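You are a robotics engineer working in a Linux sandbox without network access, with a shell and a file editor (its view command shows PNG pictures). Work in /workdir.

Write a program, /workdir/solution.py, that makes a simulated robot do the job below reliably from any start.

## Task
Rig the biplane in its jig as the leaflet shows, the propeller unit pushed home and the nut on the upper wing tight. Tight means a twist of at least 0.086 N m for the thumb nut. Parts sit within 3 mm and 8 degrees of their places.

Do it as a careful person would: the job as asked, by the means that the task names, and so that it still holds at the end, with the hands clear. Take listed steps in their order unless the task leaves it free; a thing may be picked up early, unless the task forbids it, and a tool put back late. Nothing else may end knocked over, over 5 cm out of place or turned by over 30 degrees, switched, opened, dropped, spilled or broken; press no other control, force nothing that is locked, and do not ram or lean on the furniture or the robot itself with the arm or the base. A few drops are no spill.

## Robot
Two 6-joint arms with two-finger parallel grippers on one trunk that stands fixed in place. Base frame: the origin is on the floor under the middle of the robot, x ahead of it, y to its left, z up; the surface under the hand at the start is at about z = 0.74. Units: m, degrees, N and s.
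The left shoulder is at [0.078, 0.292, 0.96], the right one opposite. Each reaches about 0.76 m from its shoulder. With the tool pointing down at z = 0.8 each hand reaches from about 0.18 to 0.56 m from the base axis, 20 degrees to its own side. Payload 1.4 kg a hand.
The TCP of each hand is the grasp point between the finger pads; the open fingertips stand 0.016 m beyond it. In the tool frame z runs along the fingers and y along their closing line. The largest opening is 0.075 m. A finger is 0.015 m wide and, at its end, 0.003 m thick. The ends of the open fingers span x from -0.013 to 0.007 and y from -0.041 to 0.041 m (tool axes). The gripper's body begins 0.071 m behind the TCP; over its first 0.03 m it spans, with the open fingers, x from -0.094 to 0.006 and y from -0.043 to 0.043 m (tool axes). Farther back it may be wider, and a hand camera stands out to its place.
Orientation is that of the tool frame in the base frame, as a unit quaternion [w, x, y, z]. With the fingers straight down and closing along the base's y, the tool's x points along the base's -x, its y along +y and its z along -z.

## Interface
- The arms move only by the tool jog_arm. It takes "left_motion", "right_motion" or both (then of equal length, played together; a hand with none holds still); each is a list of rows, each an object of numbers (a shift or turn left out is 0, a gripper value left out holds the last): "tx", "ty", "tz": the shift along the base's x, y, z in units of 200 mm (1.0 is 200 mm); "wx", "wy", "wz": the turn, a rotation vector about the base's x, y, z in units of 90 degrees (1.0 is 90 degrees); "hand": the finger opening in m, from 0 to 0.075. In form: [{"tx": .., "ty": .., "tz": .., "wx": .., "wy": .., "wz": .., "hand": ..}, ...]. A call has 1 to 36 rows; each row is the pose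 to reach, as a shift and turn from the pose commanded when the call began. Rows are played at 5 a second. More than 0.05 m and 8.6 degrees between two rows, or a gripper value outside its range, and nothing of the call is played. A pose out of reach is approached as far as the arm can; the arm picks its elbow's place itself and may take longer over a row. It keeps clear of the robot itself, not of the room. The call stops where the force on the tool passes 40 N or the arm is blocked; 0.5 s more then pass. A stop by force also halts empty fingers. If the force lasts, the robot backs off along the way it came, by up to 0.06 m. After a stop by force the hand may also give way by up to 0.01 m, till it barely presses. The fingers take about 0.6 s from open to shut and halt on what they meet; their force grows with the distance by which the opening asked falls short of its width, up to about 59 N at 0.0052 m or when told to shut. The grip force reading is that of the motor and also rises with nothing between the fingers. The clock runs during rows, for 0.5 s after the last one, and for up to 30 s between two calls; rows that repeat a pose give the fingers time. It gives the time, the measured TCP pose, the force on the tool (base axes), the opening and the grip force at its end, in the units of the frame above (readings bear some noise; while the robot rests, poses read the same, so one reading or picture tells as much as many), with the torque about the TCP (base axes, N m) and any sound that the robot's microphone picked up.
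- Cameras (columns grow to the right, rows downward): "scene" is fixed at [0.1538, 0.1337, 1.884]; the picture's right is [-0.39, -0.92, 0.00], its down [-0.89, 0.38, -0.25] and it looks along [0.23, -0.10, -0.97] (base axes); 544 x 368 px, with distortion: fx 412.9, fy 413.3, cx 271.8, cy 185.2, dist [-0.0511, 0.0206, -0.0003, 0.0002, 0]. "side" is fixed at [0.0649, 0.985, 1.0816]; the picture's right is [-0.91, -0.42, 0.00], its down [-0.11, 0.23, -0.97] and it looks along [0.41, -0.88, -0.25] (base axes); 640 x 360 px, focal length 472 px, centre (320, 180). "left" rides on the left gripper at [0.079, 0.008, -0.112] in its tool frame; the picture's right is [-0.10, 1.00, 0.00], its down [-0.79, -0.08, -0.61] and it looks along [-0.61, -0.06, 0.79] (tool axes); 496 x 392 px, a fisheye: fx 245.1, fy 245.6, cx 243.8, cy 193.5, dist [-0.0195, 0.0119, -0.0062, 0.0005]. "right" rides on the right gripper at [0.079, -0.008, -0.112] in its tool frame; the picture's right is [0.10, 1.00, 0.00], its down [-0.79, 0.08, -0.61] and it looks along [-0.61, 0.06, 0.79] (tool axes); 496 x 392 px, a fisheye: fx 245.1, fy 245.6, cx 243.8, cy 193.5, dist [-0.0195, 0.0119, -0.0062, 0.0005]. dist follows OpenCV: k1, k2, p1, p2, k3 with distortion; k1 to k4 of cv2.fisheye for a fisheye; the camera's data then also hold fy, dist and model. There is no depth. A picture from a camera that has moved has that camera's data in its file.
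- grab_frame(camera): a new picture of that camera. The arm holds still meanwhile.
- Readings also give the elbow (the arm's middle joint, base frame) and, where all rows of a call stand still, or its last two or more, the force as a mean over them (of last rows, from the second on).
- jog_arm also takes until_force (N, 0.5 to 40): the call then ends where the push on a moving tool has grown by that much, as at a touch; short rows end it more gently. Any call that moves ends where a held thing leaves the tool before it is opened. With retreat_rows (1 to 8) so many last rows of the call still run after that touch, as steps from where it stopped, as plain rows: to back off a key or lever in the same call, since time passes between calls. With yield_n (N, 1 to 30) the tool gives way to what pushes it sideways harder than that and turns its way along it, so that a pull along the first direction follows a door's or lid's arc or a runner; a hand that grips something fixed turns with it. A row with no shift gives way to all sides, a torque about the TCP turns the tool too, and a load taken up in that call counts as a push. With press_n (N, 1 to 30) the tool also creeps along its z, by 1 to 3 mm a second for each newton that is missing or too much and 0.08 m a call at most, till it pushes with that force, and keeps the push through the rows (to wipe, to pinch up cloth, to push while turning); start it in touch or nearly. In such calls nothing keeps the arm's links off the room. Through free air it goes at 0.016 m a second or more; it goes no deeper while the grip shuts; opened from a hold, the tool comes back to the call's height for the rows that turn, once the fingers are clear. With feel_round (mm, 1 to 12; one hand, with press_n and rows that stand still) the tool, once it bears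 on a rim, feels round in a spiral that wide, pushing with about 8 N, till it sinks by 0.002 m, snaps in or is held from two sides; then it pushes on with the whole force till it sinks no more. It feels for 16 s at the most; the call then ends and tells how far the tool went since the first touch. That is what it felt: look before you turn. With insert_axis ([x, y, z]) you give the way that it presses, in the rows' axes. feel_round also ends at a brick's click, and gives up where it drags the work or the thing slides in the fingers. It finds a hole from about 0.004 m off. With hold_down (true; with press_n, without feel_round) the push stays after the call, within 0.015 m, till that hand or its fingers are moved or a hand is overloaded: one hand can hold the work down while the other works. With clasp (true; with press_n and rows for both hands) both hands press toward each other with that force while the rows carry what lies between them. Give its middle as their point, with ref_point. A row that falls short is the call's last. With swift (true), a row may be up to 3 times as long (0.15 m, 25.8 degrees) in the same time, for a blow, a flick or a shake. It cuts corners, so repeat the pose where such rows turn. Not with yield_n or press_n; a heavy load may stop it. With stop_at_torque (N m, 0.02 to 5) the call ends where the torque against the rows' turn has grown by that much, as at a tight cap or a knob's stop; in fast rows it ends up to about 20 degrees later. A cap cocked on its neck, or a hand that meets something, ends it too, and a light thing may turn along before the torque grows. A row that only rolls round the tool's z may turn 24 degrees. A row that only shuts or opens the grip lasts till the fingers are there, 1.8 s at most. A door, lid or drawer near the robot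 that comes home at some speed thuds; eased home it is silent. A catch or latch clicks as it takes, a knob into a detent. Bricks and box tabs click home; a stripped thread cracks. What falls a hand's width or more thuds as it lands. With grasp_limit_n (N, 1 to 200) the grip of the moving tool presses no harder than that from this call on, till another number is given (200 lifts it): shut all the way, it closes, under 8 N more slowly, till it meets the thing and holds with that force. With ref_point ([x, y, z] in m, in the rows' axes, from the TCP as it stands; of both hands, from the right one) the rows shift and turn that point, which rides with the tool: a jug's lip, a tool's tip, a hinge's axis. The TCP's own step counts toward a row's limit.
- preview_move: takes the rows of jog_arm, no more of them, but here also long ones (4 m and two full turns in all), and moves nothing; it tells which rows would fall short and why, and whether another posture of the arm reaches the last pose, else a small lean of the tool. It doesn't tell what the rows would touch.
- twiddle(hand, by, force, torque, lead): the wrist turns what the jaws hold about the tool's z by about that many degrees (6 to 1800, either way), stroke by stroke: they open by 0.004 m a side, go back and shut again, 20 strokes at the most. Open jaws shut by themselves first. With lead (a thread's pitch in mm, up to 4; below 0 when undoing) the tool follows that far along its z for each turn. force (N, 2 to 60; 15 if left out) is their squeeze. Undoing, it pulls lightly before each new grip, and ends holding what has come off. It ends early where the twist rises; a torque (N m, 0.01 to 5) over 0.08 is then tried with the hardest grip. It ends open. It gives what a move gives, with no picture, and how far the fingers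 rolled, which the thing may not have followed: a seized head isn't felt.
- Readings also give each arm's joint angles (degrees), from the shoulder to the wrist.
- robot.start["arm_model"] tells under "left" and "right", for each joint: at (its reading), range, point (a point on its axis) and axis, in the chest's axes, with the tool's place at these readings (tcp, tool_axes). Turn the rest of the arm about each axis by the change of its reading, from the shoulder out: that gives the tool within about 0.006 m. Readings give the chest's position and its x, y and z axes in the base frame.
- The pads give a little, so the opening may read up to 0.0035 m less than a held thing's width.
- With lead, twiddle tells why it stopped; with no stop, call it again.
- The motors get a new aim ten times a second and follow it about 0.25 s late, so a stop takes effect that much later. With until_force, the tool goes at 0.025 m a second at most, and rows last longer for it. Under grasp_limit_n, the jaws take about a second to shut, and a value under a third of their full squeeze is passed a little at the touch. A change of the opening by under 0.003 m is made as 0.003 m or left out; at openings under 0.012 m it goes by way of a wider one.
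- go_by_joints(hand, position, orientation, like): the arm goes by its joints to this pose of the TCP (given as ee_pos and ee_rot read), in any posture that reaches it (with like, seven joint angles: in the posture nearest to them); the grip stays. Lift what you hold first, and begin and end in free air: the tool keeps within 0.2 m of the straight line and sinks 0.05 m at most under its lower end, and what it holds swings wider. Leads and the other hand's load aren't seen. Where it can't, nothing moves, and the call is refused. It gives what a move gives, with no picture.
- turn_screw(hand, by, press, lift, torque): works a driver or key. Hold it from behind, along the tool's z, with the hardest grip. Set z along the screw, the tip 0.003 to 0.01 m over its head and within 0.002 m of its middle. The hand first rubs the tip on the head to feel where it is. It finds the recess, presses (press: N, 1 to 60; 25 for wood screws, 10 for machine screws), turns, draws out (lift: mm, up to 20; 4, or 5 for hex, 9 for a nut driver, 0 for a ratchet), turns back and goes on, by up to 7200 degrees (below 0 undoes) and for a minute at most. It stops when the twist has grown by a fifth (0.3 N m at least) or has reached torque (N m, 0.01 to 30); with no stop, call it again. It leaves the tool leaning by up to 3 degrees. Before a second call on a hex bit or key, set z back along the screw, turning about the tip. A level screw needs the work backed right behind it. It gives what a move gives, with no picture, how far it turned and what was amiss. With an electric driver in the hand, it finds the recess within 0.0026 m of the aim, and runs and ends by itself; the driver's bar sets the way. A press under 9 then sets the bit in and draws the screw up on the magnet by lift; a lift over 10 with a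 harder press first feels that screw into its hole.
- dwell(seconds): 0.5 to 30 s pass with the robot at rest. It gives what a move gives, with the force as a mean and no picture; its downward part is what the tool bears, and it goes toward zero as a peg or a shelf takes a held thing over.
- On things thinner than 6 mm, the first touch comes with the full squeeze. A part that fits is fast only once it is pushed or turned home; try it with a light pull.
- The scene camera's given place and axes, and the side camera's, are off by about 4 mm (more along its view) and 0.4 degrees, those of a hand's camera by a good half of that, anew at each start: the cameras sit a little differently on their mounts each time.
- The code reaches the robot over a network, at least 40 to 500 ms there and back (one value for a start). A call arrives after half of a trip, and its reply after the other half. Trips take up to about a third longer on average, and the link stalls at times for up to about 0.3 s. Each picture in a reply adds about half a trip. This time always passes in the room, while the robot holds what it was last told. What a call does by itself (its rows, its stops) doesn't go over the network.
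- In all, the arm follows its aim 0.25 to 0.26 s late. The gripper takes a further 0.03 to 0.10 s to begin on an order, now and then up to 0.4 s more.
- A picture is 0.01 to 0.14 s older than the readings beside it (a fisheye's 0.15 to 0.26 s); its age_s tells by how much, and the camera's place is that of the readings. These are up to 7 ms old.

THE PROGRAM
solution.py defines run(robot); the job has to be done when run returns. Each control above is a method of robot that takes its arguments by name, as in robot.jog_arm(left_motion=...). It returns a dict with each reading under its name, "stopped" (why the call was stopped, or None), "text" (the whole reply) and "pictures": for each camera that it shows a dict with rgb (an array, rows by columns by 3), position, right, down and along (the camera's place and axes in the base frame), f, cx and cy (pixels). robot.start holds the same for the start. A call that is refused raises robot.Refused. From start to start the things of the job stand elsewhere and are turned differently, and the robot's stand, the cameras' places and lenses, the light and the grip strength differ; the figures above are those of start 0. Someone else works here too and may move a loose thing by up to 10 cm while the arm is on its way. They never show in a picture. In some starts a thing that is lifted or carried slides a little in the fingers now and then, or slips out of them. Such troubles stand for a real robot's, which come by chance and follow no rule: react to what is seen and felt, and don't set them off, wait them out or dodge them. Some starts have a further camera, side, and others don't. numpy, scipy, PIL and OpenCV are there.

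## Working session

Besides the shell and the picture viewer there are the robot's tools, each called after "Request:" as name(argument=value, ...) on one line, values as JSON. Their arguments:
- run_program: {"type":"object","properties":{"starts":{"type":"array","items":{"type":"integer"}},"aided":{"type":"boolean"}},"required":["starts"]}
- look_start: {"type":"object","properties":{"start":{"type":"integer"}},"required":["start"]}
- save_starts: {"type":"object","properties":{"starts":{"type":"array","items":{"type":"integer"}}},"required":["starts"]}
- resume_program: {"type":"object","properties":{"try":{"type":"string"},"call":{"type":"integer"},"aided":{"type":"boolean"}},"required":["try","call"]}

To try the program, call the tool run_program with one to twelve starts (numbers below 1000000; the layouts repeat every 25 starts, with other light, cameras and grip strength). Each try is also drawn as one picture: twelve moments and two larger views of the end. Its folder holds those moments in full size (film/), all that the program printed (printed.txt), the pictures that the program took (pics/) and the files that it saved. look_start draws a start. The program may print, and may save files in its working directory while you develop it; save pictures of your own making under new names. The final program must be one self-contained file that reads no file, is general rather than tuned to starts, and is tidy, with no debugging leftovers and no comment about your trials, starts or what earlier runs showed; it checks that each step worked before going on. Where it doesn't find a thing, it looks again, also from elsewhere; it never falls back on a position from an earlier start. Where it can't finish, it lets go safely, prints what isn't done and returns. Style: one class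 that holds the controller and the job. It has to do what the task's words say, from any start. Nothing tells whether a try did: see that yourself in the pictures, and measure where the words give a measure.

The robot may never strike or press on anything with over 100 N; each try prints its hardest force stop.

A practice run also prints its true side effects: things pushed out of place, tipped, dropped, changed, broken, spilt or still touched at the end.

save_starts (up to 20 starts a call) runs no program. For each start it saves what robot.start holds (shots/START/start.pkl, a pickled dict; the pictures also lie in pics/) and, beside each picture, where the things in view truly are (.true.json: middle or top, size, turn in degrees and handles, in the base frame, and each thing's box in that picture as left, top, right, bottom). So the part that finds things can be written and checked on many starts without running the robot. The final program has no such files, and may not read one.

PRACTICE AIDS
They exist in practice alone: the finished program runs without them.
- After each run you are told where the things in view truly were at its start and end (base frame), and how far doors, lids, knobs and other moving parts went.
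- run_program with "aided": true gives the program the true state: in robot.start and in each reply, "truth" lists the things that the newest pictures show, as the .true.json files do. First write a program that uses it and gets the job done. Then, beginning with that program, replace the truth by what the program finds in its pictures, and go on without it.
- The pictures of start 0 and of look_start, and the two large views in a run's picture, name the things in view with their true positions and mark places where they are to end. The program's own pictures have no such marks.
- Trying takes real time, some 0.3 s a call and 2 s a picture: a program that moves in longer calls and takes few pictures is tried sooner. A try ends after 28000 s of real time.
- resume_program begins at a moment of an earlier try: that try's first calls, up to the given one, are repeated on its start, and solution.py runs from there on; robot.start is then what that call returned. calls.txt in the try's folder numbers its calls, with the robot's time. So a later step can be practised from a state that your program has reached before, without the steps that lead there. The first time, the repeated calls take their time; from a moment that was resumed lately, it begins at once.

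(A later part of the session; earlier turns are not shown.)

```bash
cd /workdir; sed -n 224,276p src/g_hold.py; cat src/h_job.py
```

```text
        held = inverse(tool) @ self.where(name)
        centre, askew = apply(held, carry.centre), np.cross(held[:3, :3] @ carry.axis, carry.tool[:3, :3].T @ carry.axis)
        end = inverse(self.where("jig") if carry.spot else self.seat_of(name)) @ carry.end @ inverse(carry.twin)
        arm.load, arm.grip = name, Bag(width=arm.width, open=opening, end=end, tries=2 * carry.spot)
        self.put(name, tool @ pose(centre * (X + Z), askew) @ pose(-centre) @ held @ inverse(carry.twin), six(1, 2), hand + " tool")
        self.lift(hand, way_out)
        self.look(hand)
        return True

    def withdraw(self, hand, opening=None):
        """Opens the jaws, if asked to, and draws the hand back along its fingers."""
        if opening:
            self.send(hand, [self.arms[hand].q + self.arms[hand].bias] * 3, opening)
        self.slide(hand, self.where(hand + " tool") @ pose(-0.03 * Z))

    def tool_for(self, hand, place):
        """The pose of the tool that has the part which it holds at a pose."""
        return place @ inverse(self.where(self.arms[hand].load)) @ self.where(hand + " tool")

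    def let_go(self, hand, sigmas):
        """Opens the jaws and draws back from the part, which may settle by so much."""
        arm = self.arms[hand]
        name, arm.load = arm.load, None
        self.put(name, self.where(name), sigmas)
        self.withdraw(hand, arm.grip.open)

    def put_down(self, hand):
        """Stands the part in a hand on the spot that was planned for it.  Gives whether it could get there."""
        name, place = self.arms[hand].load, self.where("jig") @ self.arms[hand].grip.end
        if not self.allows(hand, place) or not self.travel(hand, self.reach(hand, pose(0.025 * Z) @ self.tool_for(hand, place))):
            return False
        self.look(hand)
        self.settle(hand, self.tool_for(hand, pose(0.5 * MM * Z) @ place), 1.5 * MM)
        self.let_go(hand, six(2, 2 + PARTS[name].slack / 3))
        self.look(hand)
        self.unsure.add(name)
        return True

    def allows(self, hand, places, margin=0):
        """Whether a hand, as it now holds its part, can bring it to one pose or to each of many and let go there."""
        arm, tools = self.arms[hand], self.tool_for(hand, places).reshape(-1, 4, 4)
        good = joint_room(self.reach(hand, pose(0.02 * Z) @ tools)) > 0
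        good[good] = self.fits(hand, self.reach(hand, tools[good]), self.terrain(), margin - 1 * MM, arm.width + 0.008, False, margin - 1 * MM)
        return good

    def set_aside(self, hand):
        """Lays the part in a hand on a free spot, as nearly level as its grip allows."""
        n, name = 3000, self.arms[hand].load
        shape, terrain = self.shapes[name], self.terrain()
        self.clear(hand)
        for up in sorted(PARTS[name].ups, key=lambda up: -self.where(name)[2, :3] @ up):
            spots = self.spots(name, terrain, up)
            if not len(spots):
    # ---- taking stock

    def lay_out(self, origin):
        """Expects the fixtures and the parts in their holders as they belong round a jig at this pose."""
        for name, (_, place, shift, turn) in FIXTURES.items():
            self.put(name, origin @ pose(np.array(place) * MM), six((shift, shift, 0.1), (0.02, 0.02, turn)))
        for name, part in PARTS.items():
            if part.holder:
                self.put(name, self.where(part.holder) @ pose(np.array(part.home) * MM), six((5, 5, 0.3), (1, 1, 2)))

    def find_bench(self):
        """Finds the bench and its fixtures in the scene camera's picture."""
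        shot, cell = self.shoot("scene"), 0.004
        floor = np.stack(np.meshgrid(np.arange(0, 1.1, cell), np.arange(-1, 1, cell), [TABLE], indexing="ij"), -1)[:, :, 0]
        pixels = project(shot.lens, apply(inverse(self.where("scene")), floor)).astype(np.float32)
        above = chroma(tone(cv2.remap(shot.image, pixels, None, cv2.INTER_LINEAR, borderMode=cv2.BORDER_REPLICATE))).astype(np.float32)
        patch = np.stack(np.meshgrid(np.arange(-0.2, 0.2, cell), np.arange(-0.52, 0.54, cell), [0], indexing="ij"), -1)[:, :, 0]
        results = []
        for turn in np.arange(-20, 21, 2) * DEG:
            self.lay_out(turned(Z, turn))
            hit = cast(self.bodies()[0][:len(self.present)], pose((0, 0, 6)), unit(patch.reshape(-1, 3) - 6 * Z))
            colours = np.where(np.isnan(hit.colour), PAINTS["birch"], hit.colour).reshape(patch.shape)
            _, merit, _, (j, i) = cv2.minMaxLoc(cv2.matchTemplate(above, chroma(tone(colours)).astype(np.float32), cv2.TM_CCOEFF_NORMED))
            results.append((merit, turn, floor[i, j] - patch[0, 0]))
        _, turn, place = max(results, key=lambda result: result[0])
        self.lay_out(pose(place, turn * Z))
        self.balance(shot)
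        self.forget("leaflet")
        for name in sorted(self.present, key=lambda name: name != "bench"):
            self.fit(shot, [name], 0.3)
        self.balance(shot)
        self.find_leaflet(shot)
        gauge = self.slopes("jig")[[0, 1, 5]]
        gain = self.covariance @ gauge.T @ np.linalg.inv(gauge @ self.covariance @ gauge.T)
        self.covariance = self.covariance - 0.9999 * gain @ gauge @ self.covariance
        return shot

    def find_leaflet(self, shot):
        """Finds the leaflet, which stands somewhere behind the jig, by the bench that it hides."""
        self.forget("leaflet")
        hit = self.render(shot, 3)
        usable = (hit.body == self.present.index("bench")) & ~hit.vague
        green = hit.seen @ [-0.5, 1, -0.5]
        hidden = np.clip((np.percentile(green[usable], 65) - green) / 0.1 - 1, -1, 1) * usable
        places = self.where("jig") @ pose(self.rng.uniform((0.19, -0.2, 0), (0.3, 0.2, 0), (3000, 3)), self.rng.normal(size=(3000, 1)) * 3 * DEG * Z)
        outlines = project(shot.lens, apply(inverse(self.where("scene")) @ places, self.shapes["leaflet"].corners)) / 3
        merits = []
        for corners in outlines:
            covered = cv2.fillConvexPoly(np.zeros(hit.grid, np.float32), cv2.convexHull(np.int32(16 * corners)), 1, shift=4)
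            merits.append(covered.ravel() @ hidden)
        self.put("leaflet", places[np.argmax(merits)], six((6, 6, 0.1), (0.3, 0.3, 2)))
        self.fit(shot, ["leaflet"])

    def take_stock(self):
        """Finds all things and learns the arms' errors from a few views of the fixtures."""
        for hand in HANDS:
            self.resume(hand, PARKED * [np.sign(self.arms[hand].base[1, 3]), 1, 1, 1, 1, 1])
        shot = self.find_bench()
        for name, part in PARTS.items():
            if not part.holder:
                self.search(shot, name)
                self.unsure.add(name)
        for hand in HANDS:
            self.find_fingers(self.look(hand))
        for hand, fixtures in (("left", ("jig", "rack", "jig", "rack")), ("right", ("jig", "tray", "stand", "tray"))):
            for name, far in zip(fixtures, (0.32, 0.28, 0.24, 0.22)):
                if self.view(hand, self.middle(name), [name, hand + " tool"], distances=(far, far + 0.06)):
                    self.look(hand)
            self.park(hand)
        self.surveyed = True

    # ---- the job

    def nearer(self, point):
        """The hands, the one first whose shoulder is nearer to a point."""
        return sorted(HANDS, key=lambda hand: norm(self.arms[hand].base[:3, 3] - point))

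    def inspect(self, name):
        """Has a close look at where a part is believed to be.  Gives whether it is there."""
        for attempt in range(3):
            target = self.middle(name)
            hand = next((hand for hand in self.nearer(target) if self.clear(hand) and self.view(hand, target, [name], distances=(0.15, 0.28))), None)
            if hand is None:
                return self.sees(self.look("scene"), name)
            shot = self.look(hand)
            if not self.sees(shot, name) or name in self.unsure and name not in self.fitted and not attempt:
                if not self.search(shot, name, target):
                    return False
                if (self.fit(shot, [name], 0.4) or 0) < 0.4 or norm(self.middle(name) - target) > 0.03:
                    continue
            if self.doubt(name) < 1.5 * MM:
                return True
        return self.sees(self.look(hand), name)

    def find(self, name):
        """Makes sure where a loose part lies, looking all over the bench if need be."""
        if name in self.present and self.inspect(name):
            return
        self.forget(name)
        self.unsure.add(name)
        for hand in HANDS:
            self.park(hand)
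        if self.search(self.look("scene"), name) and self.inspect(name):
            return
        for y, x in itertools.product((0, -0.2, 0.2, -0.38, 0.38), (-0.06, 0.16)):
            self.forget(name)
            target = apply(self.where("jig"), (x, y, 0))
            hand = self.nearer(target)[0]
            if self.clear(hand) and self.view(hand, target, [hand + " tool"], distances=(0.25, 0.35)):
                if self.search(self.look(hand), name) and self.inspect(name):
                    return
        raise RuntimeError(f"the {name} wasn't found")

    def fetch(self, name):
        """Gets a part into a hand with a grip that suits its seat, by way of other places if need be.  Gives the hand."""
        for _ in range(7):
            self.find(name)
            carry = self.plan(name)
            if carry is None and not any(self.held()):
                break
            if carry is None:
                self.set_aside(next(hand for hand in HANDS if self.arms[hand].load))
                continue
            hand = HANDS[carry.hand]
            if self.clear(hand) and self.take(name, carry) and not carry.spot:
                return hand
            if self.arms[hand].load and not (carry.spot and self.put_down(hand)):
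                self.set_aside(hand)
        raise RuntimeError(f"the {name} couldn't be gripped")

    def fit_in(self, hand):
        """Takes the part in a hand into its seat, with the other hand's help, and lets go."""
        arm, other = self.arms[hand], OTHER[hand]
        name, seat = arm.load, SEATS[arm.load]
        arm.grip.tries += 1
        self.note_seat(hand)
        if not (self.allows(hand, self.seat_of(name) @ arm.grip.end) and self.clear(hand)
                and self.travel(hand, self.reach(hand, self.aim(hand, seat.depth + 0.012)))):
            raise RuntimeError(f"there is no way to the seat of the {name}")
        self.look(hand)
        self.watch(other, name)
        if not any([self.sees(shot, name) for shot in self.look_twice(hand)]):
            raise RuntimeError(f"the {name} can't be made out in the hand")
        guarding = seat.seesaw is not None and not self.arms[other].load and self.guard(other, name)
        if guarding and self.doubt(name, seat.on) > 2 * MM:
            self.lift(other, 0.015 * Z)
            guarding = not self.watch(other, name)
        self.checkpoint("ready " + name)
        if self.insert(hand):
            self.checkpoint("inserted " + name)
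            self.let_go(hand, six(1, 1.5))
        else:
            self.slide(hand, self.aim(hand, seat.depth + 0.015))
        if guarding:
            self.lift(other, 0.015 * Z)
        if arm.load:
            raise RuntimeError(f"the {name} didn't go in")

    def mount(self, name):
        """Fits a part and checks that it is home."""
        hand = next((hand for hand in HANDS if self.arms[hand].load == name), None) or self.fetch(name)
        self.fit_in(hand)
        self.fitted.append(name)
        if not self.confirm(name, self.look_twice(hand)):
            raise RuntimeError(f"the {name} isn't home")
        self.unsure.discard(name)
        if name == "propeller":
            self.push_home()
        self.checkpoint("fitted " + name)

    def confirm(self, name, shots):
        """Whether some pictures or a closer look show a fitted part at home.  If not, it counts as loose again."""
        self.show(name, "confirm " + name)
        home = any(self.sees(shot, name) for shot in shots) and self.is_home(name) or self.inspect(name) and self.is_home(name, 1.5 * MM)
        if home:
            self.put(name, self.where(name), six(0.2, 0.3), SEATS[name].on)
        else:
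            self.show(name, "DISPLACED " + name)
            self.fitted.remove(name)
            self.put(name, self.where(name), six(1, 1.5))
        return home

    def push_home(self):
        """Presses on the propeller's spinner till the cowling is at the nose."""
        for _ in range(3):
            if self.press("propeller", SPINNER, 15) and self.inspect("propeller") and self.is_within("propeller", 1.3 * MM):
                return
            self.show("propeller", "pressed")
        if not self.is_within("propeller", 2 * MM):
            raise RuntimeError("the propeller isn't pushed home")

    def make_room(self):
        """Looks up the parts whose places are in doubt, and moves those that would be in the way later on, or out of reach."""
        for name in [name for name in PARTS if name in self.unsure and name not in self.fitted + self.held()]:
            for _ in range(4):
                self.find(name)
                carry = None if PARTS[name].holder else self.plan(name, early=True)
                if carry is None or not carry.spot:
                    break
                hand = HANDS[carry.hand]
                if self.clear(hand):
                    self.take(name, carry)
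                if self.arms[hand].load and not self.put_down(hand):
                    self.set_aside(hand)
            self.unsure.discard(name)

    def review(self):
        """Checks those fitted parts that could still be put right.  Gives whether all are home."""
        for hand in HANDS:
            if not self.park(hand):
                self.lift(hand)
        shots = [self.look(hand) for hand in HANDS if self.clear(hand) and self.view(hand, self.mouth("pylon"), self.fitted, distances=(0.22, 0.32))]
        count = len(self.fitted)
        for name in reversed(PARTS):
            if name in self.fitted and LOCKS.get(name) not in self.fitted and not (self.tight and name == "nut"):
                self.confirm(name, shots)
        return len(self.fitted) == count

    def carry_on(self, upset):
        """Does what is left of the job, after a check of the plane if something has gone wrong."""
        if not self.surveyed:
            self.take_stock()
            self.checkpoint("stock")
        if upset and self.fitted:
            self.review()
        for hand, arm in self.arms.items():
            if arm.load and arm.grip.tries > 1:
                self.set_aside(hand)
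        for name in PARTS:
            if name not in self.fitted:
                self.make_room()
                self.mount(name)
        if not self.tight:
            self.tighten()
            self.checkpoint("tight")
        if not self.review():
            raise RuntimeError("a part has left its place")
        if not self.is_within("propeller", 1.3 * MM):
            self.push_home()

    def work(self):
        """Does the job, going on after mishaps, and leaves the hands empty and clear."""
        troubles = []
        while len(troubles) < 14 and not (troubles and troubles.count(troubles[-1]) > 4):
            try:
                self.carry_on(bool(troubles))
                break
            except (RuntimeError, ValueError, self.robot.Refused) as trouble:
                log("TROUBLE", trouble if isinstance(trouble, RuntimeError) else traceback.format_exc())
                self.checkpoint("trouble")
                troubles.append(str(trouble))
        else:
            print("Not done:", ", ".join([f"{name} not fitted" for name in PARTS if name not in self.fitted] + ["nut not tight"] * (not self.tight) + troubles[-1:]))
        for hand in HANDS:
            self.put_away(hand)

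    def put_away(self, hand):
        """Empties a hand and takes it clear of the work."""
        with contextlib.suppress(RuntimeError, ValueError, self.robot.Refused):
            if self.arms[hand].load:
                self.set_aside(hand)
        with contextlib.suppress(RuntimeError, ValueError, self.robot.Refused):
            if self.arms[hand].load:
                self.slide(hand, pose((2 * MM - self.clearance(self.arms[hand].load)) * Z) @ self.where(hand + " tool"))
                self.let_go(hand, six(3, 7))
        with contextlib.suppress(RuntimeError, ValueError, self.robot.Refused):
            if not self.park(hand):
                self.lift(hand)
                self.park(hand)


def run(robot):
    Rigger(robot).work()
```

```bash
cd /workdir; cat src/f_move.py; cat src/d_kit.py
```

```text
    # ---- moving

    def terrain(self, *without, extra=()):
        """The height map of the room, the fixtures and the parts that lie still."""
        bodies = [(build(room()), pose())]
        if "bench" in self.present:
            (x0, y0, _), (x1, _, _) = self.shapes["bench"].corners.min(0) / MM, self.shapes["bench"].corners.max(0) / MM
            beyond = [box(x1 + 20, x1 + 300, -900, 900, 0, 900, "grey"), box(x0 - 100, x1, y0 - 600, y0 - 25, 0, 30, "grey"),
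                      box(x1 - 190, x1, y0 - 600, y0 - 50, 0, 300, "grey")]
            bodies.append((build(beyond), self.where("bench")))
        bodies += [(self.shapes[name], self.where(name)) for name in self.present if name not in self.riders(*without, *filter(None, self.held()))]
        return height_map(bodies + list(extra))

    def skins(self, hand, frames, width, load=True):
        """The skin points of an arm at many postures, piece by piece, the coarsest first, with their spacing."""
        for piece in sorted(self.pieces, key=lambda piece: -piece.shape.spacing):
            yield piece, frames[..., piece.link, :, :] @ pose(np.multiply.outer(piece.jaw * width / 2, Y))
        name = self.arms[hand].load
        if name and load:
            yield Bag(link=6, jaw=0, shape=self.shapes[name]), frames[..., 6, :, :] @ inverse(self.where(hand + " tool")) @ self.where(name)

    def fits(self, hand, q, terrain, margin, width=None, load=True, floor=None):
        """Which postures keep a margin from the terrain to the sides and, unless given a floor margin, below."""
        width = self.arms[hand].width if width is None else width
        good = joint_room(q) > 0
        index = np.flatnonzero(good)
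        frames, alive = self.frames(hand, q[index]), np.ones(len(index), bool)
        for piece, places in self.skins(hand, frames, np.broadcast_to(width, len(q))[index], load):
            if piece.link > 1 and alive.any():
                spacing, points = piece.shape.spacing, apply(places[alive], piece.shape.skin)
                below = (margin if floor is None else floor) + 0.25 * max(spacing - 5 * MM, 0)
                alive[alive] = (points[..., 2] - height_at(terrain, points, margin + 0.45 * spacing)).min(1) > below
        good[index] = alive
        return good

    def apart(self, hand, q, gap=0.025, other_q=None, width=None):
        """Which postures keep a gap from the other arm."""
        other, good = OTHER[hand], np.ones(len(q), bool)
        skins = self.skins(other, self.frames(other, other_q), np.array(self.arms[other].width))
        tree = cKDTree(np.vstack([apply(place, piece.shape.skin) for piece, place in skins]))
        for piece, places in self.skins(hand, self.frames(hand, q), np.full(len(q), self.arms[hand].width if width is None else width)):
            shape, need = piece.shape, gap + 0.3 * piece.shape.spacing
            close = np.flatnonzero(good & (tree.query(apply(places, shape.middle))[0] < shape.radius + need))
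            if len(close):
                points = apply(places[close], shape.skin[::max(1, int((0.012 / shape.spacing)**2))])
                good[close] = tree.query(points, distance_upper_bound=need)[0].min(1) >= need
        return good

    def send(self, hand, targets, opening=None, **options):
        """Plays commanded joint angles as rows.  Gives whether all were played."""
        arm, tools = self.arms[hand], []
        arm.opening = arm.opening if opening is None else opening
        for target in np.clip(targets, JOINT_LOW - 2.5 * DEG, JOINT_HIGH + 2.5 * DEG):
            ends = links(arm.base, np.array([tools[-1] if tools else arm.command, target]))[:, 6]
            step = difference(*ends)
            count = int(max(norm(step[:3]) / 0.046, norm(step[3:]) / (8 * DEG))) + 1
            tools += list(np.linspace(tools[-1] if tools else arm.command, target, count + 1)[1:])
        for first in range(0, len(tools), 36):
            batch = np.array(tools[first:first + 36])
            origin, rows = links(arm.base, arm.command)[6], []
            for tool in links(arm.base, batch)[:, 6]:
                row = difference(tool, origin) / six(200, 90)
                rows.append(dict(zip(("tx", "ty", "tz", "wx", "wy", "wz"), map(float, row)), hand=float(arm.opening)))
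            reply = self.robot.jog_arm(**{hand + "_motion": rows}, **options)
            self.note(reply)
            arm.command = batch[-1]
            halted = reply["stopped"] or "out of reach" in reply["text"]
            if halted:
                self.resume(hand, arm.q)
            self.check_loads()
            if halted:
                return False
        return True

    def check_loads(self):
        """Notices when jaws have lost their part, and expects that to lie below them."""
        for arm in self.arms.values():
            if arm.load and arm.width < 0.6 * arm.grip.width:
                name, place = arm.load, pose(-self.clearance(arm.load) * Z) @ self.where(arm.load)
                arm.load = None
                self.put(name, place, six(3, 7))
                self.unsure.add(name)
                raise RuntimeError(f"the {name} slipped out of the fingers")

    def clearance(self, name):
        """How far a part in a hand is above what lies below it."""
        points = apply(self.where(name), self.shapes[name].skin)
        return max((points[:, 2] - np.maximum(height_at(self.terrain(), points), TABLE)).min(), 0)

    def resume(self, hand, q):
        """Goes to a posture by an absolute order, so that the commanded pose is known again."""
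        arm = self.arms[hand]
        tool = links(arm.base, q)[6]
        like = np.insert(q / DEG * JOINT_SIGNS[hand] + [0, 0, 90, 0, 90, 0], 2, 0)
        turn = np.roll(Rotation.from_matrix(tool[:3, :3]).as_quat(), 1)
        try:
            self.note(self.robot.go_by_joints(hand=hand, position=tool[:3, 3].tolist(), orientation=turn.tolist(), like=like.tolist()))
            arm.command = q
        except self.robot.Refused:
            arm.command = arm.q

    def glide(self, hand, path, pace=1.0, learn=True):
        """Goes through postures, leading each joint by its friction, and comes to rest without a push left."""
        arm = self.arms[hand]
        path = np.vstack([arm.q, path])
        tools = links(arm.base, path)[:, 6]
        lengths = [max(norm(step[:3]) / 0.036, norm(step[3:]) / (6 * DEG), np.abs(b - a).max() / (6 * DEG))
                   for step, a, b in zip(map(difference, tools[1:], tools[:-1]), path[:-1], path[1:])]
        marks = np.r_[0, np.cumsum(lengths) + 1e-9 * np.arange(1, len(path))]
        count = int(1.35 * marks[-1] / pace) + 2
        times = np.linspace(0, 1, count + 1)
        times = marks[-1] * (times - 0.3 * np.sin(2 * np.pi * times) / np.pi)
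        goals = np.stack([np.interp(times, marks, joint) for joint in path.T], 1)
        ahead = np.clip(np.diff(goals, axis=0) / np.diff(times)[:, None] * min(marks[-1], 1) / (0.3 * DEG), -1, 1)
        bias, band = self.friction(hand, goals[1:])
        rows = goals[1:] + bias + ahead * band
        done = self.send(hand, list(rows) + [rows[-1]] * 2 + [path[-1] + bias[-1]])
        if done and learn:
            self.learn_friction(hand, path[-1], ahead[-1] * (np.abs(path[-1] - path[-2]) > 1 * DEG))
        return done

    def learn_friction(self, hand, goal, ways):
        """Corrects the leads by how far the joints that ran these ways fell short of a goal."""
        arm = self.arms[hand]
        short = np.clip(goal - arm.q, -1 * DEG, 1 * DEG) * (np.abs(ways) > 0.99)
        arm.friction = np.clip(arm.friction + 0.12 * np.array([short, short * ways]), *FRICTION_RANGE)

    def learn_creep(self, hand, creep):
        """Shifts the middles of the dead bands against the creep of joints that were to stay still."""
        arm = self.arms[hand]
        arm.friction[0] -= 0.7 * np.clip(creep - np.clip(creep, -0.15 * DEG, 0.15 * DEG), -0.5 * DEG, 0.5 * DEG)
        arm.friction = np.clip(arm.friction, *FRICTION_RANGE)
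        arm.bias, arm.band = self.friction(hand, arm.q)

    def route_is_free(self, hand, path, terrain, margin, care):
        """Whether a path of postures is free, with a margin that narrows toward its two ends, the more with less care."""
        q = np.vstack([np.linspace(a, b, int(np.abs(b - a).max() / (1.2 * DEG)) + 2) for a, b in zip(path[:-1], path[1:])])
        tools = self.frames(hand, q)[:, 6]
        ends = np.min([norm(tools[:, :3, 3] - end[:3, 3]) + 0.05 * norm(rotvec(tools @ inverse(end))) for end in tools[[0, -1]]], 0)
        zones = np.digitize(ends, (0.008 / care, 0.022, 0.036, 0.052))
        margins = {4: (margin, 0.02), 3: (0.008, 0.016), 2: (0.005, 0.012), 1: (0.002, 0.012 * care)}
        return (all(self.fits(hand, q[zones == zone], terrain, side * care).all() for zone, (side, _) in margins.items())
                and all(self.apart(hand, q[zones == zone][::2], gap * care).all() for zone, (_, gap) in margins.items()))

    def set_jaws(self, hand, opening):
        """Opens or shuts empty jaws, after drawing back to where they have room.  Gives whether that could be done."""
        arm, tool, terrain = self.arms[hand], self.where(hand + " tool"), self.terrain()
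        if abs(opening - arm.opening) < 1 * MM:
            return True
        widths = np.linspace(arm.width, opening, 8)
        for up, back in ((0, 0), (0.02, 0.01), (0, 0.04), (0.05, 0.02), (0.03, 0.08), (0.1, 0.03)):
            q = np.tile(self.reach(hand, pose(up * Z) @ tool @ pose(-back * Z)), (8, 1))
            if self.fits(hand, q, terrain, 6 * MM, widths).all() and self.apart(hand, q, 0.012, width=widths).all():
                if up + back == 0 or self.travel(hand, q[0]):
                    return self.send(hand, [arm.command] * 3, opening)
        return self.park(hand) and self.send(hand, [arm.command] * 3, opening)

    def travel(self, hand, goal, opening=None):
        """Goes to a posture by a free way, with the jaws set first if an opening is given.  Gives whether it got there."""
        if opening is not None and not self.set_jaws(hand, opening):
            return False
        terrain = self.terrain()
        start, margin = self.arms[hand].q, 0.012 + min(2 * self.doubt(hand + " tool"), 0.03)
        back, home = np.array([0, -1, 0.2, 0.8, 0, 0]), PARKED * [np.sign(self.arms[hand].base[1, 3]), 1, 1, 1, 1, 1]
        for care, attempt in itertools.product((1, 0.5), range(70)):
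            vias = []
            if attempt:
                wild = min(attempt / 30, 1.5) * (attempt > 4)
                for end in (start, goal):
                    via = end + back * DEG * (5 * attempt if attempt <= 4 else self.rng.uniform(4, 30)) + self.rng.normal(size=6) * 8 * DEG * wild
                    vias.append(np.clip(via, JOINT_LOW + 0.02, JOINT_HIGH - 0.02))
                if attempt > 20 and attempt % 2:
                    vias.insert(1, np.r_[np.mean(vias, 0)[0], home[1:4], np.mean(vias, 0)[4:]] + self.rng.normal(size=6) * 8 * DEG)
            if self.route_is_free(hand, [start] + vias + [goal], terrain, margin, care):
                return self.glide(hand, vias + [goal])
        return False

    def park(self, hand):
        home = PARKED * [np.sign(self.arms[hand].base[1, 3]), 1, 1, 1, 1, 1]
        return norm(self.arms[hand].q - home) < 0.1 or self.travel(hand, home)

    def clear(self, hand):
        """Gets the other arm out of a hand's way, if need be after this one."""
        return self.park(OTHER[hand]) or self.park(hand) and self.park(OTHER[hand])

    def viewpoints(self, hand, target, names, reference="jig", distances=(0.13, 0.22)):
        """Free postures for a hand's camera to look at a point, those first that would tell most about some things."""
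        unknown = [] if "fuselage" in self.present else [(build([box(-150, 330, -460, 300, 0, 100, "grey")]), self.where("bench"))]
        n, arm, terrain = 2500, self.arms[hand], self.terrain(extra=unknown)
        offset = target - arm.base[:3, 3]
        turns = (turned(Z, np.arctan2(offset[1], offset[0])) @ turned(Y, self.rng.uniform(10, 120, n) * DEG)
                 @ turned(Z, self.rng.uniform(-70, 70, n) * DEG) @ turned(X, self.rng.uniform(-115, 115, n) * DEG) @ FLANGE)
        rays = unit(np.c_[self.rng.uniform(-0.45, 0.45, n), self.rng.uniform(-0.65, -0.15, n), np.ones(n)])
        local = apply(self.nodes[hand].anchor, rays * self.rng.uniform(*distances, n)[:, None])
        turns[:, :3, 3] = target - (turns[:, :3, :3] @ local[..., None])[..., 0]
        q = self.reach(hand, turns)
        q = q[joint_room(q) > 4 * DEG][:900]
        q = q[self.fits(hand, q, terrain, 0.014 + min(2 * self.doubt(hand + " tool"), 0.03))][:150]
        q = q[self.apart(hand, q, 0.04)][:30]
        return q[np.argsort(self.doubts_from(hand, q, target, names, reference) * (1 + 0.04 * norm(q - arm.q)))]

    def doubts_from(self, hand, postures, target, names, reference):
        """The doubt about some things near a point that would be left after a look from each posture."""
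        nearby = [name for name in self.present if name in names + [reference]
                  or name not in ("bench", "leaflet") and norm(self.middle(name) - target) < 0.2]
        arm, doubts = self.arms[hand], []
        here, state, covariance = arm.q, self.state, self.covariance
        for posture in postures:
            self.state, self.covariance, arm.q = state.copy(), covariance.copy(), here
            self.assume(hand, posture)
            learnt = self.forecast(hand, nearby)
            doubts.append(sum(self.doubt(name, reference, learnt) for name in names))
        self.state, self.covariance, arm.q = state, covariance, here
        return np.array(doubts)

    def forecast(self, camera, names):
        """The covariance that a picture of these things would leave."""
        edges = self.edges_of(camera, names, 10)
        if not len(edges.depth):
            return self.covariance
        rows = self.edge_rows(camera, edges)[2]
        weighted = rows.T * np.minimum(edges.contrast / 0.5, 1)**2 / self.edge_noise(camera, edges)
        return np.linalg.solve(np.eye(len(self.state)) + self.covariance @ weighted @ rows, self.covariance)

    def view(self, hand, target, names, **options):
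        """Brings a hand's camera to a good place for a look at a point.  Gives whether it got there."""
        if self.arms[hand].load is None:
            self.set_jaws(hand, OPEN)
        return any(self.travel(hand, q) for q in self.viewpoints(hand, target, names, **options)[:4])

# --------------------------------------------------------------------- kit

# Where the things are laid out, in mm from the jig, and how loosely (mm, degrees).
FIXTURES = dict(
    jig=(jig, (0, 0, 0), 8, 1), bench=(bench, (0, 0, 0), 8, 1), rack=(rack, (-70, 305, 0), 8, 1), stand=(stand, (13, -215, 0), 8, 1),
    tray=(tray, (72, -365, 0), 8, 1), leaflet=(leaflet, (245, -20, 0), 25, 3))


def site(centre, spread, yaw, width, slant=0, cost=0, count=2, roll=0, swept=False):
    """Where a part can be gripped (mm), how the closing line is turned from y, how far it may slant about y (degrees),
    and whether the front edge is swept back, so that the finger there has to reach right past it."""
    return centre, spread, yaw, count, width, slant, cost, roll, swept


def part(model, paint, ups, sites, symmetry=(Z, 1, False), slack=0, holder=None, home=None):
    """A part: the ways it lies, its grips, its symmetry (axis, count, whether it flips), the tilt that it shrugs off, its holder."""
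    return Bag(model=model, paint=paint, ups=ups, sites=sites, symmetry=symmetry, slack=slack, holder=holder, home=home)


def seat(on, at, depth, keys, way=-Z, slack=0, play=0.35, rest=0.8, gate=None, seesaw=None):
    """A part's seat: on what and where it is, how deep the way in goes, the points that have to meet their mates, the tilt
    that it bears, how well they have to be lined up, how far short of home it should be and has to be when it is let go (mm)
    and, if a push there tips the plane, the pivot and two corners of each patch that then rises."""
    return Bag(on=on, at=np.array(at) * MM, depth=depth * MM, keys=np.array(keys) * MM, way=way, slack=slack, play=play * MM,
               rest=rest * MM, gate=(gate or depth - 2) * MM, seesaw=seesaw and np.array(seesaw) * MM)


WING_SITES = [site((0, 0, 2), (0, 85, 0), 90, 52, 12)] * 3 + [site((0, 0, 3.3), (0, 85, 0), 90, 52, cost=1)]
STRUT_SITES = [site((0, 0, 42), (3, 0, 12), 0, 3)] * 2 + [site((0, 0, 35), (0, 3, 9), 90, 12, cost=3)]
PARTS = {
    "lower wing": part(lower_wing, "red", [Z, -Z], WING_SITES, holder="rack", home=(0, 0, 14.8)),
    "fuselage": part(fuselage, "blue", [(-0.203, 0, 0.979), Z, (0, 0.94, 0.3), (0, -0.94, 0.3)],
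                     [site((-5, 0, 18), (40, 0, 6), 0, 26)] * 3 + [site((97, 0, 18), (22, 0, 3), 0, 15.6, cost=2)], slack=12),
    "tailplane": part(tailplane, "red", [Z, -Z], [site((0, 0, 1.5), (0, 16, 0), 90, 38, 18), site((0.5, 0, 1.5), (0, 32, 0), 90, 37.5, 18, 2, swept=True)] * 2
                      + [site((0, 0, 3.3), (0, 14, 0), 90, 38, cost=1)],
                      holder="rack", home=(162, 0, 14.8)),
    "fin": part(fin, "cream", [Y, -Y], [site((4, 0, 35), (7, 0, 9), 0, 3)] * 2 + [site((5, 0, 27), (0, 3, 5), 90, 28.5, 13, 3)],
                holder="tray", home=(0, -36, 5)),
    "propeller": part(propeller, "orange", [Z, -Z], [site((-10, 0, 1), (4, 0, 5), 0, 22)], (X, 2, False), 12),
    "pylon": part(pylon, "birch", [Z, Y, X], [site((0, 0, 11), (10, 0, 7), 0, 12), site((0, 0, 11), (0, 3, 7), 90, 34, cost=1),
                                              site((0, 0, 11), (8, 2, 0), 0, 22, cost=1, roll=90)], (Z, 2, True), 14),
    "left strut": part(strut, "walnut", [Y], STRUT_SITES, (Z, 2, False), holder="tray", home=(0, 36, 5)),
    "right strut": part(strut, "walnut", [Y], STRUT_SITES, (Z, 2, False), holder="tray", home=(0, 0, 5)),
    "upper wing": part(upper_wing, "cream", [Z, -Z], WING_SITES, holder="rack", home=(82, 0, 14.8)),
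    "nut": part(nut, "yellow", [Z, Y, -Z], [site((0, 0, 8.2), (0, 0, 3), 0, 19.6, count=120)] * 3 + [site((0, 0, 6.4), (2, 2, 0), 0, 12.8, 0, 1, 120, 90)],
                (Z, 120, False), 25),
}
TAIL_SEESAW = [(80, 0, 10), (-48, -3, 28), (38, 3, 28)]
DECKS = [(-42, -6, 32), (-30, 6, 32), (26, -6, 32), (38, 6, 32)]
SEATS = {
    "lower wing": seat("jig", (0, 0, 44.8), 7.8, [(-12, -55, 0), (-12, 55, 0)]),
    "fuselage": seat("lower wing", (0, 0, 4), 5, [(-26, 0, -5), (60, 0, 5)]),
    "tailplane": seat("fuselage", (116, 0, 24), 4.2, [(-13, 0, 0), (13, 0, 0)], slack=3, seesaw=TAIL_SEESAW),
    "fin": seat("fuselage", (116, 0, 14.7), 12.3, [(-6, 0, 0), (6, 0, 0)], gate=7, seesaw=TAIL_SEESAW),
    "propeller": seat("fuselage", (-57.9, 0, 13), 14, [(14, -6, 0), (14, 6, 0)], X, play=0.4, rest=4.5, gate=9),
    "pylon": seat("fuselage", (-4, 0, 28), 35, [(-9, 0, 0), (9, 0, 0)]),
    "left strut": seat("lower wing", (-2, 96, 0), 11, [(-7, 0, 0), (7, 0, 0)], seesaw=[(-2, 60, 0), (-16, -130, 4), (16, -25, 4)] + DECKS),
    "right strut": seat("lower wing", (-2, -96, 0), 11, [(-7, 0, 0), (7, 0, 0)], seesaw=[(-2, -60, 0), (-16, 25, 4), (16, 70, 4)] + DECKS),
    "upper wing": seat("fuselage", (-4, 0, 50), 13, [(-9, 0, 0), (9, 0, 0), (0, -60, 0), (0, 60, 0)]),
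    "nut": seat("fuselage", (-13, 0, 58.8), 4.2, [(0, 0, 0)]),
}
# The two parts that carry all others, and the parts that are locked in by a later one.
PLANE = ("lower wing", "fuselage")
LOCKS = {"fuselage": "upper wing", "tailplane": "fin", "pylon": "upper wing", "left strut": "upper wing", "right strut": "upper wing", "upper wing": "nut"}
TABLE, OPEN, SQUEEZE = 0.74, 0.075, 30
SPINNER, PAD = -34 * MM * X, 8 * MM * Z
# The nut's seat is where its thread takes; from there it is turned down onto the wing.
THREAD, NUT_GRIP, NUT_OPENING, STROKE = 4.8 * MM, 5.8 * MM * Z, 0.032, 110 * DEG
PARKED = np.array([25, -25, 30, 80, 0, 0]) * DEG
DRIFT = np.array([0.08, 0.08, 0.1, 0.2, 0.2, 0.2]) * DEG


def mismatch(seen, expected):
    """How badly tones seen fit tones expected, allowing for light and shade."""
    miss = seen - expected
    return (norm(chroma(miss)) / (0.13 + 0.22 * norm(chroma(expected))))**2 + (miss.mean(-1) / 0.55)**2
```

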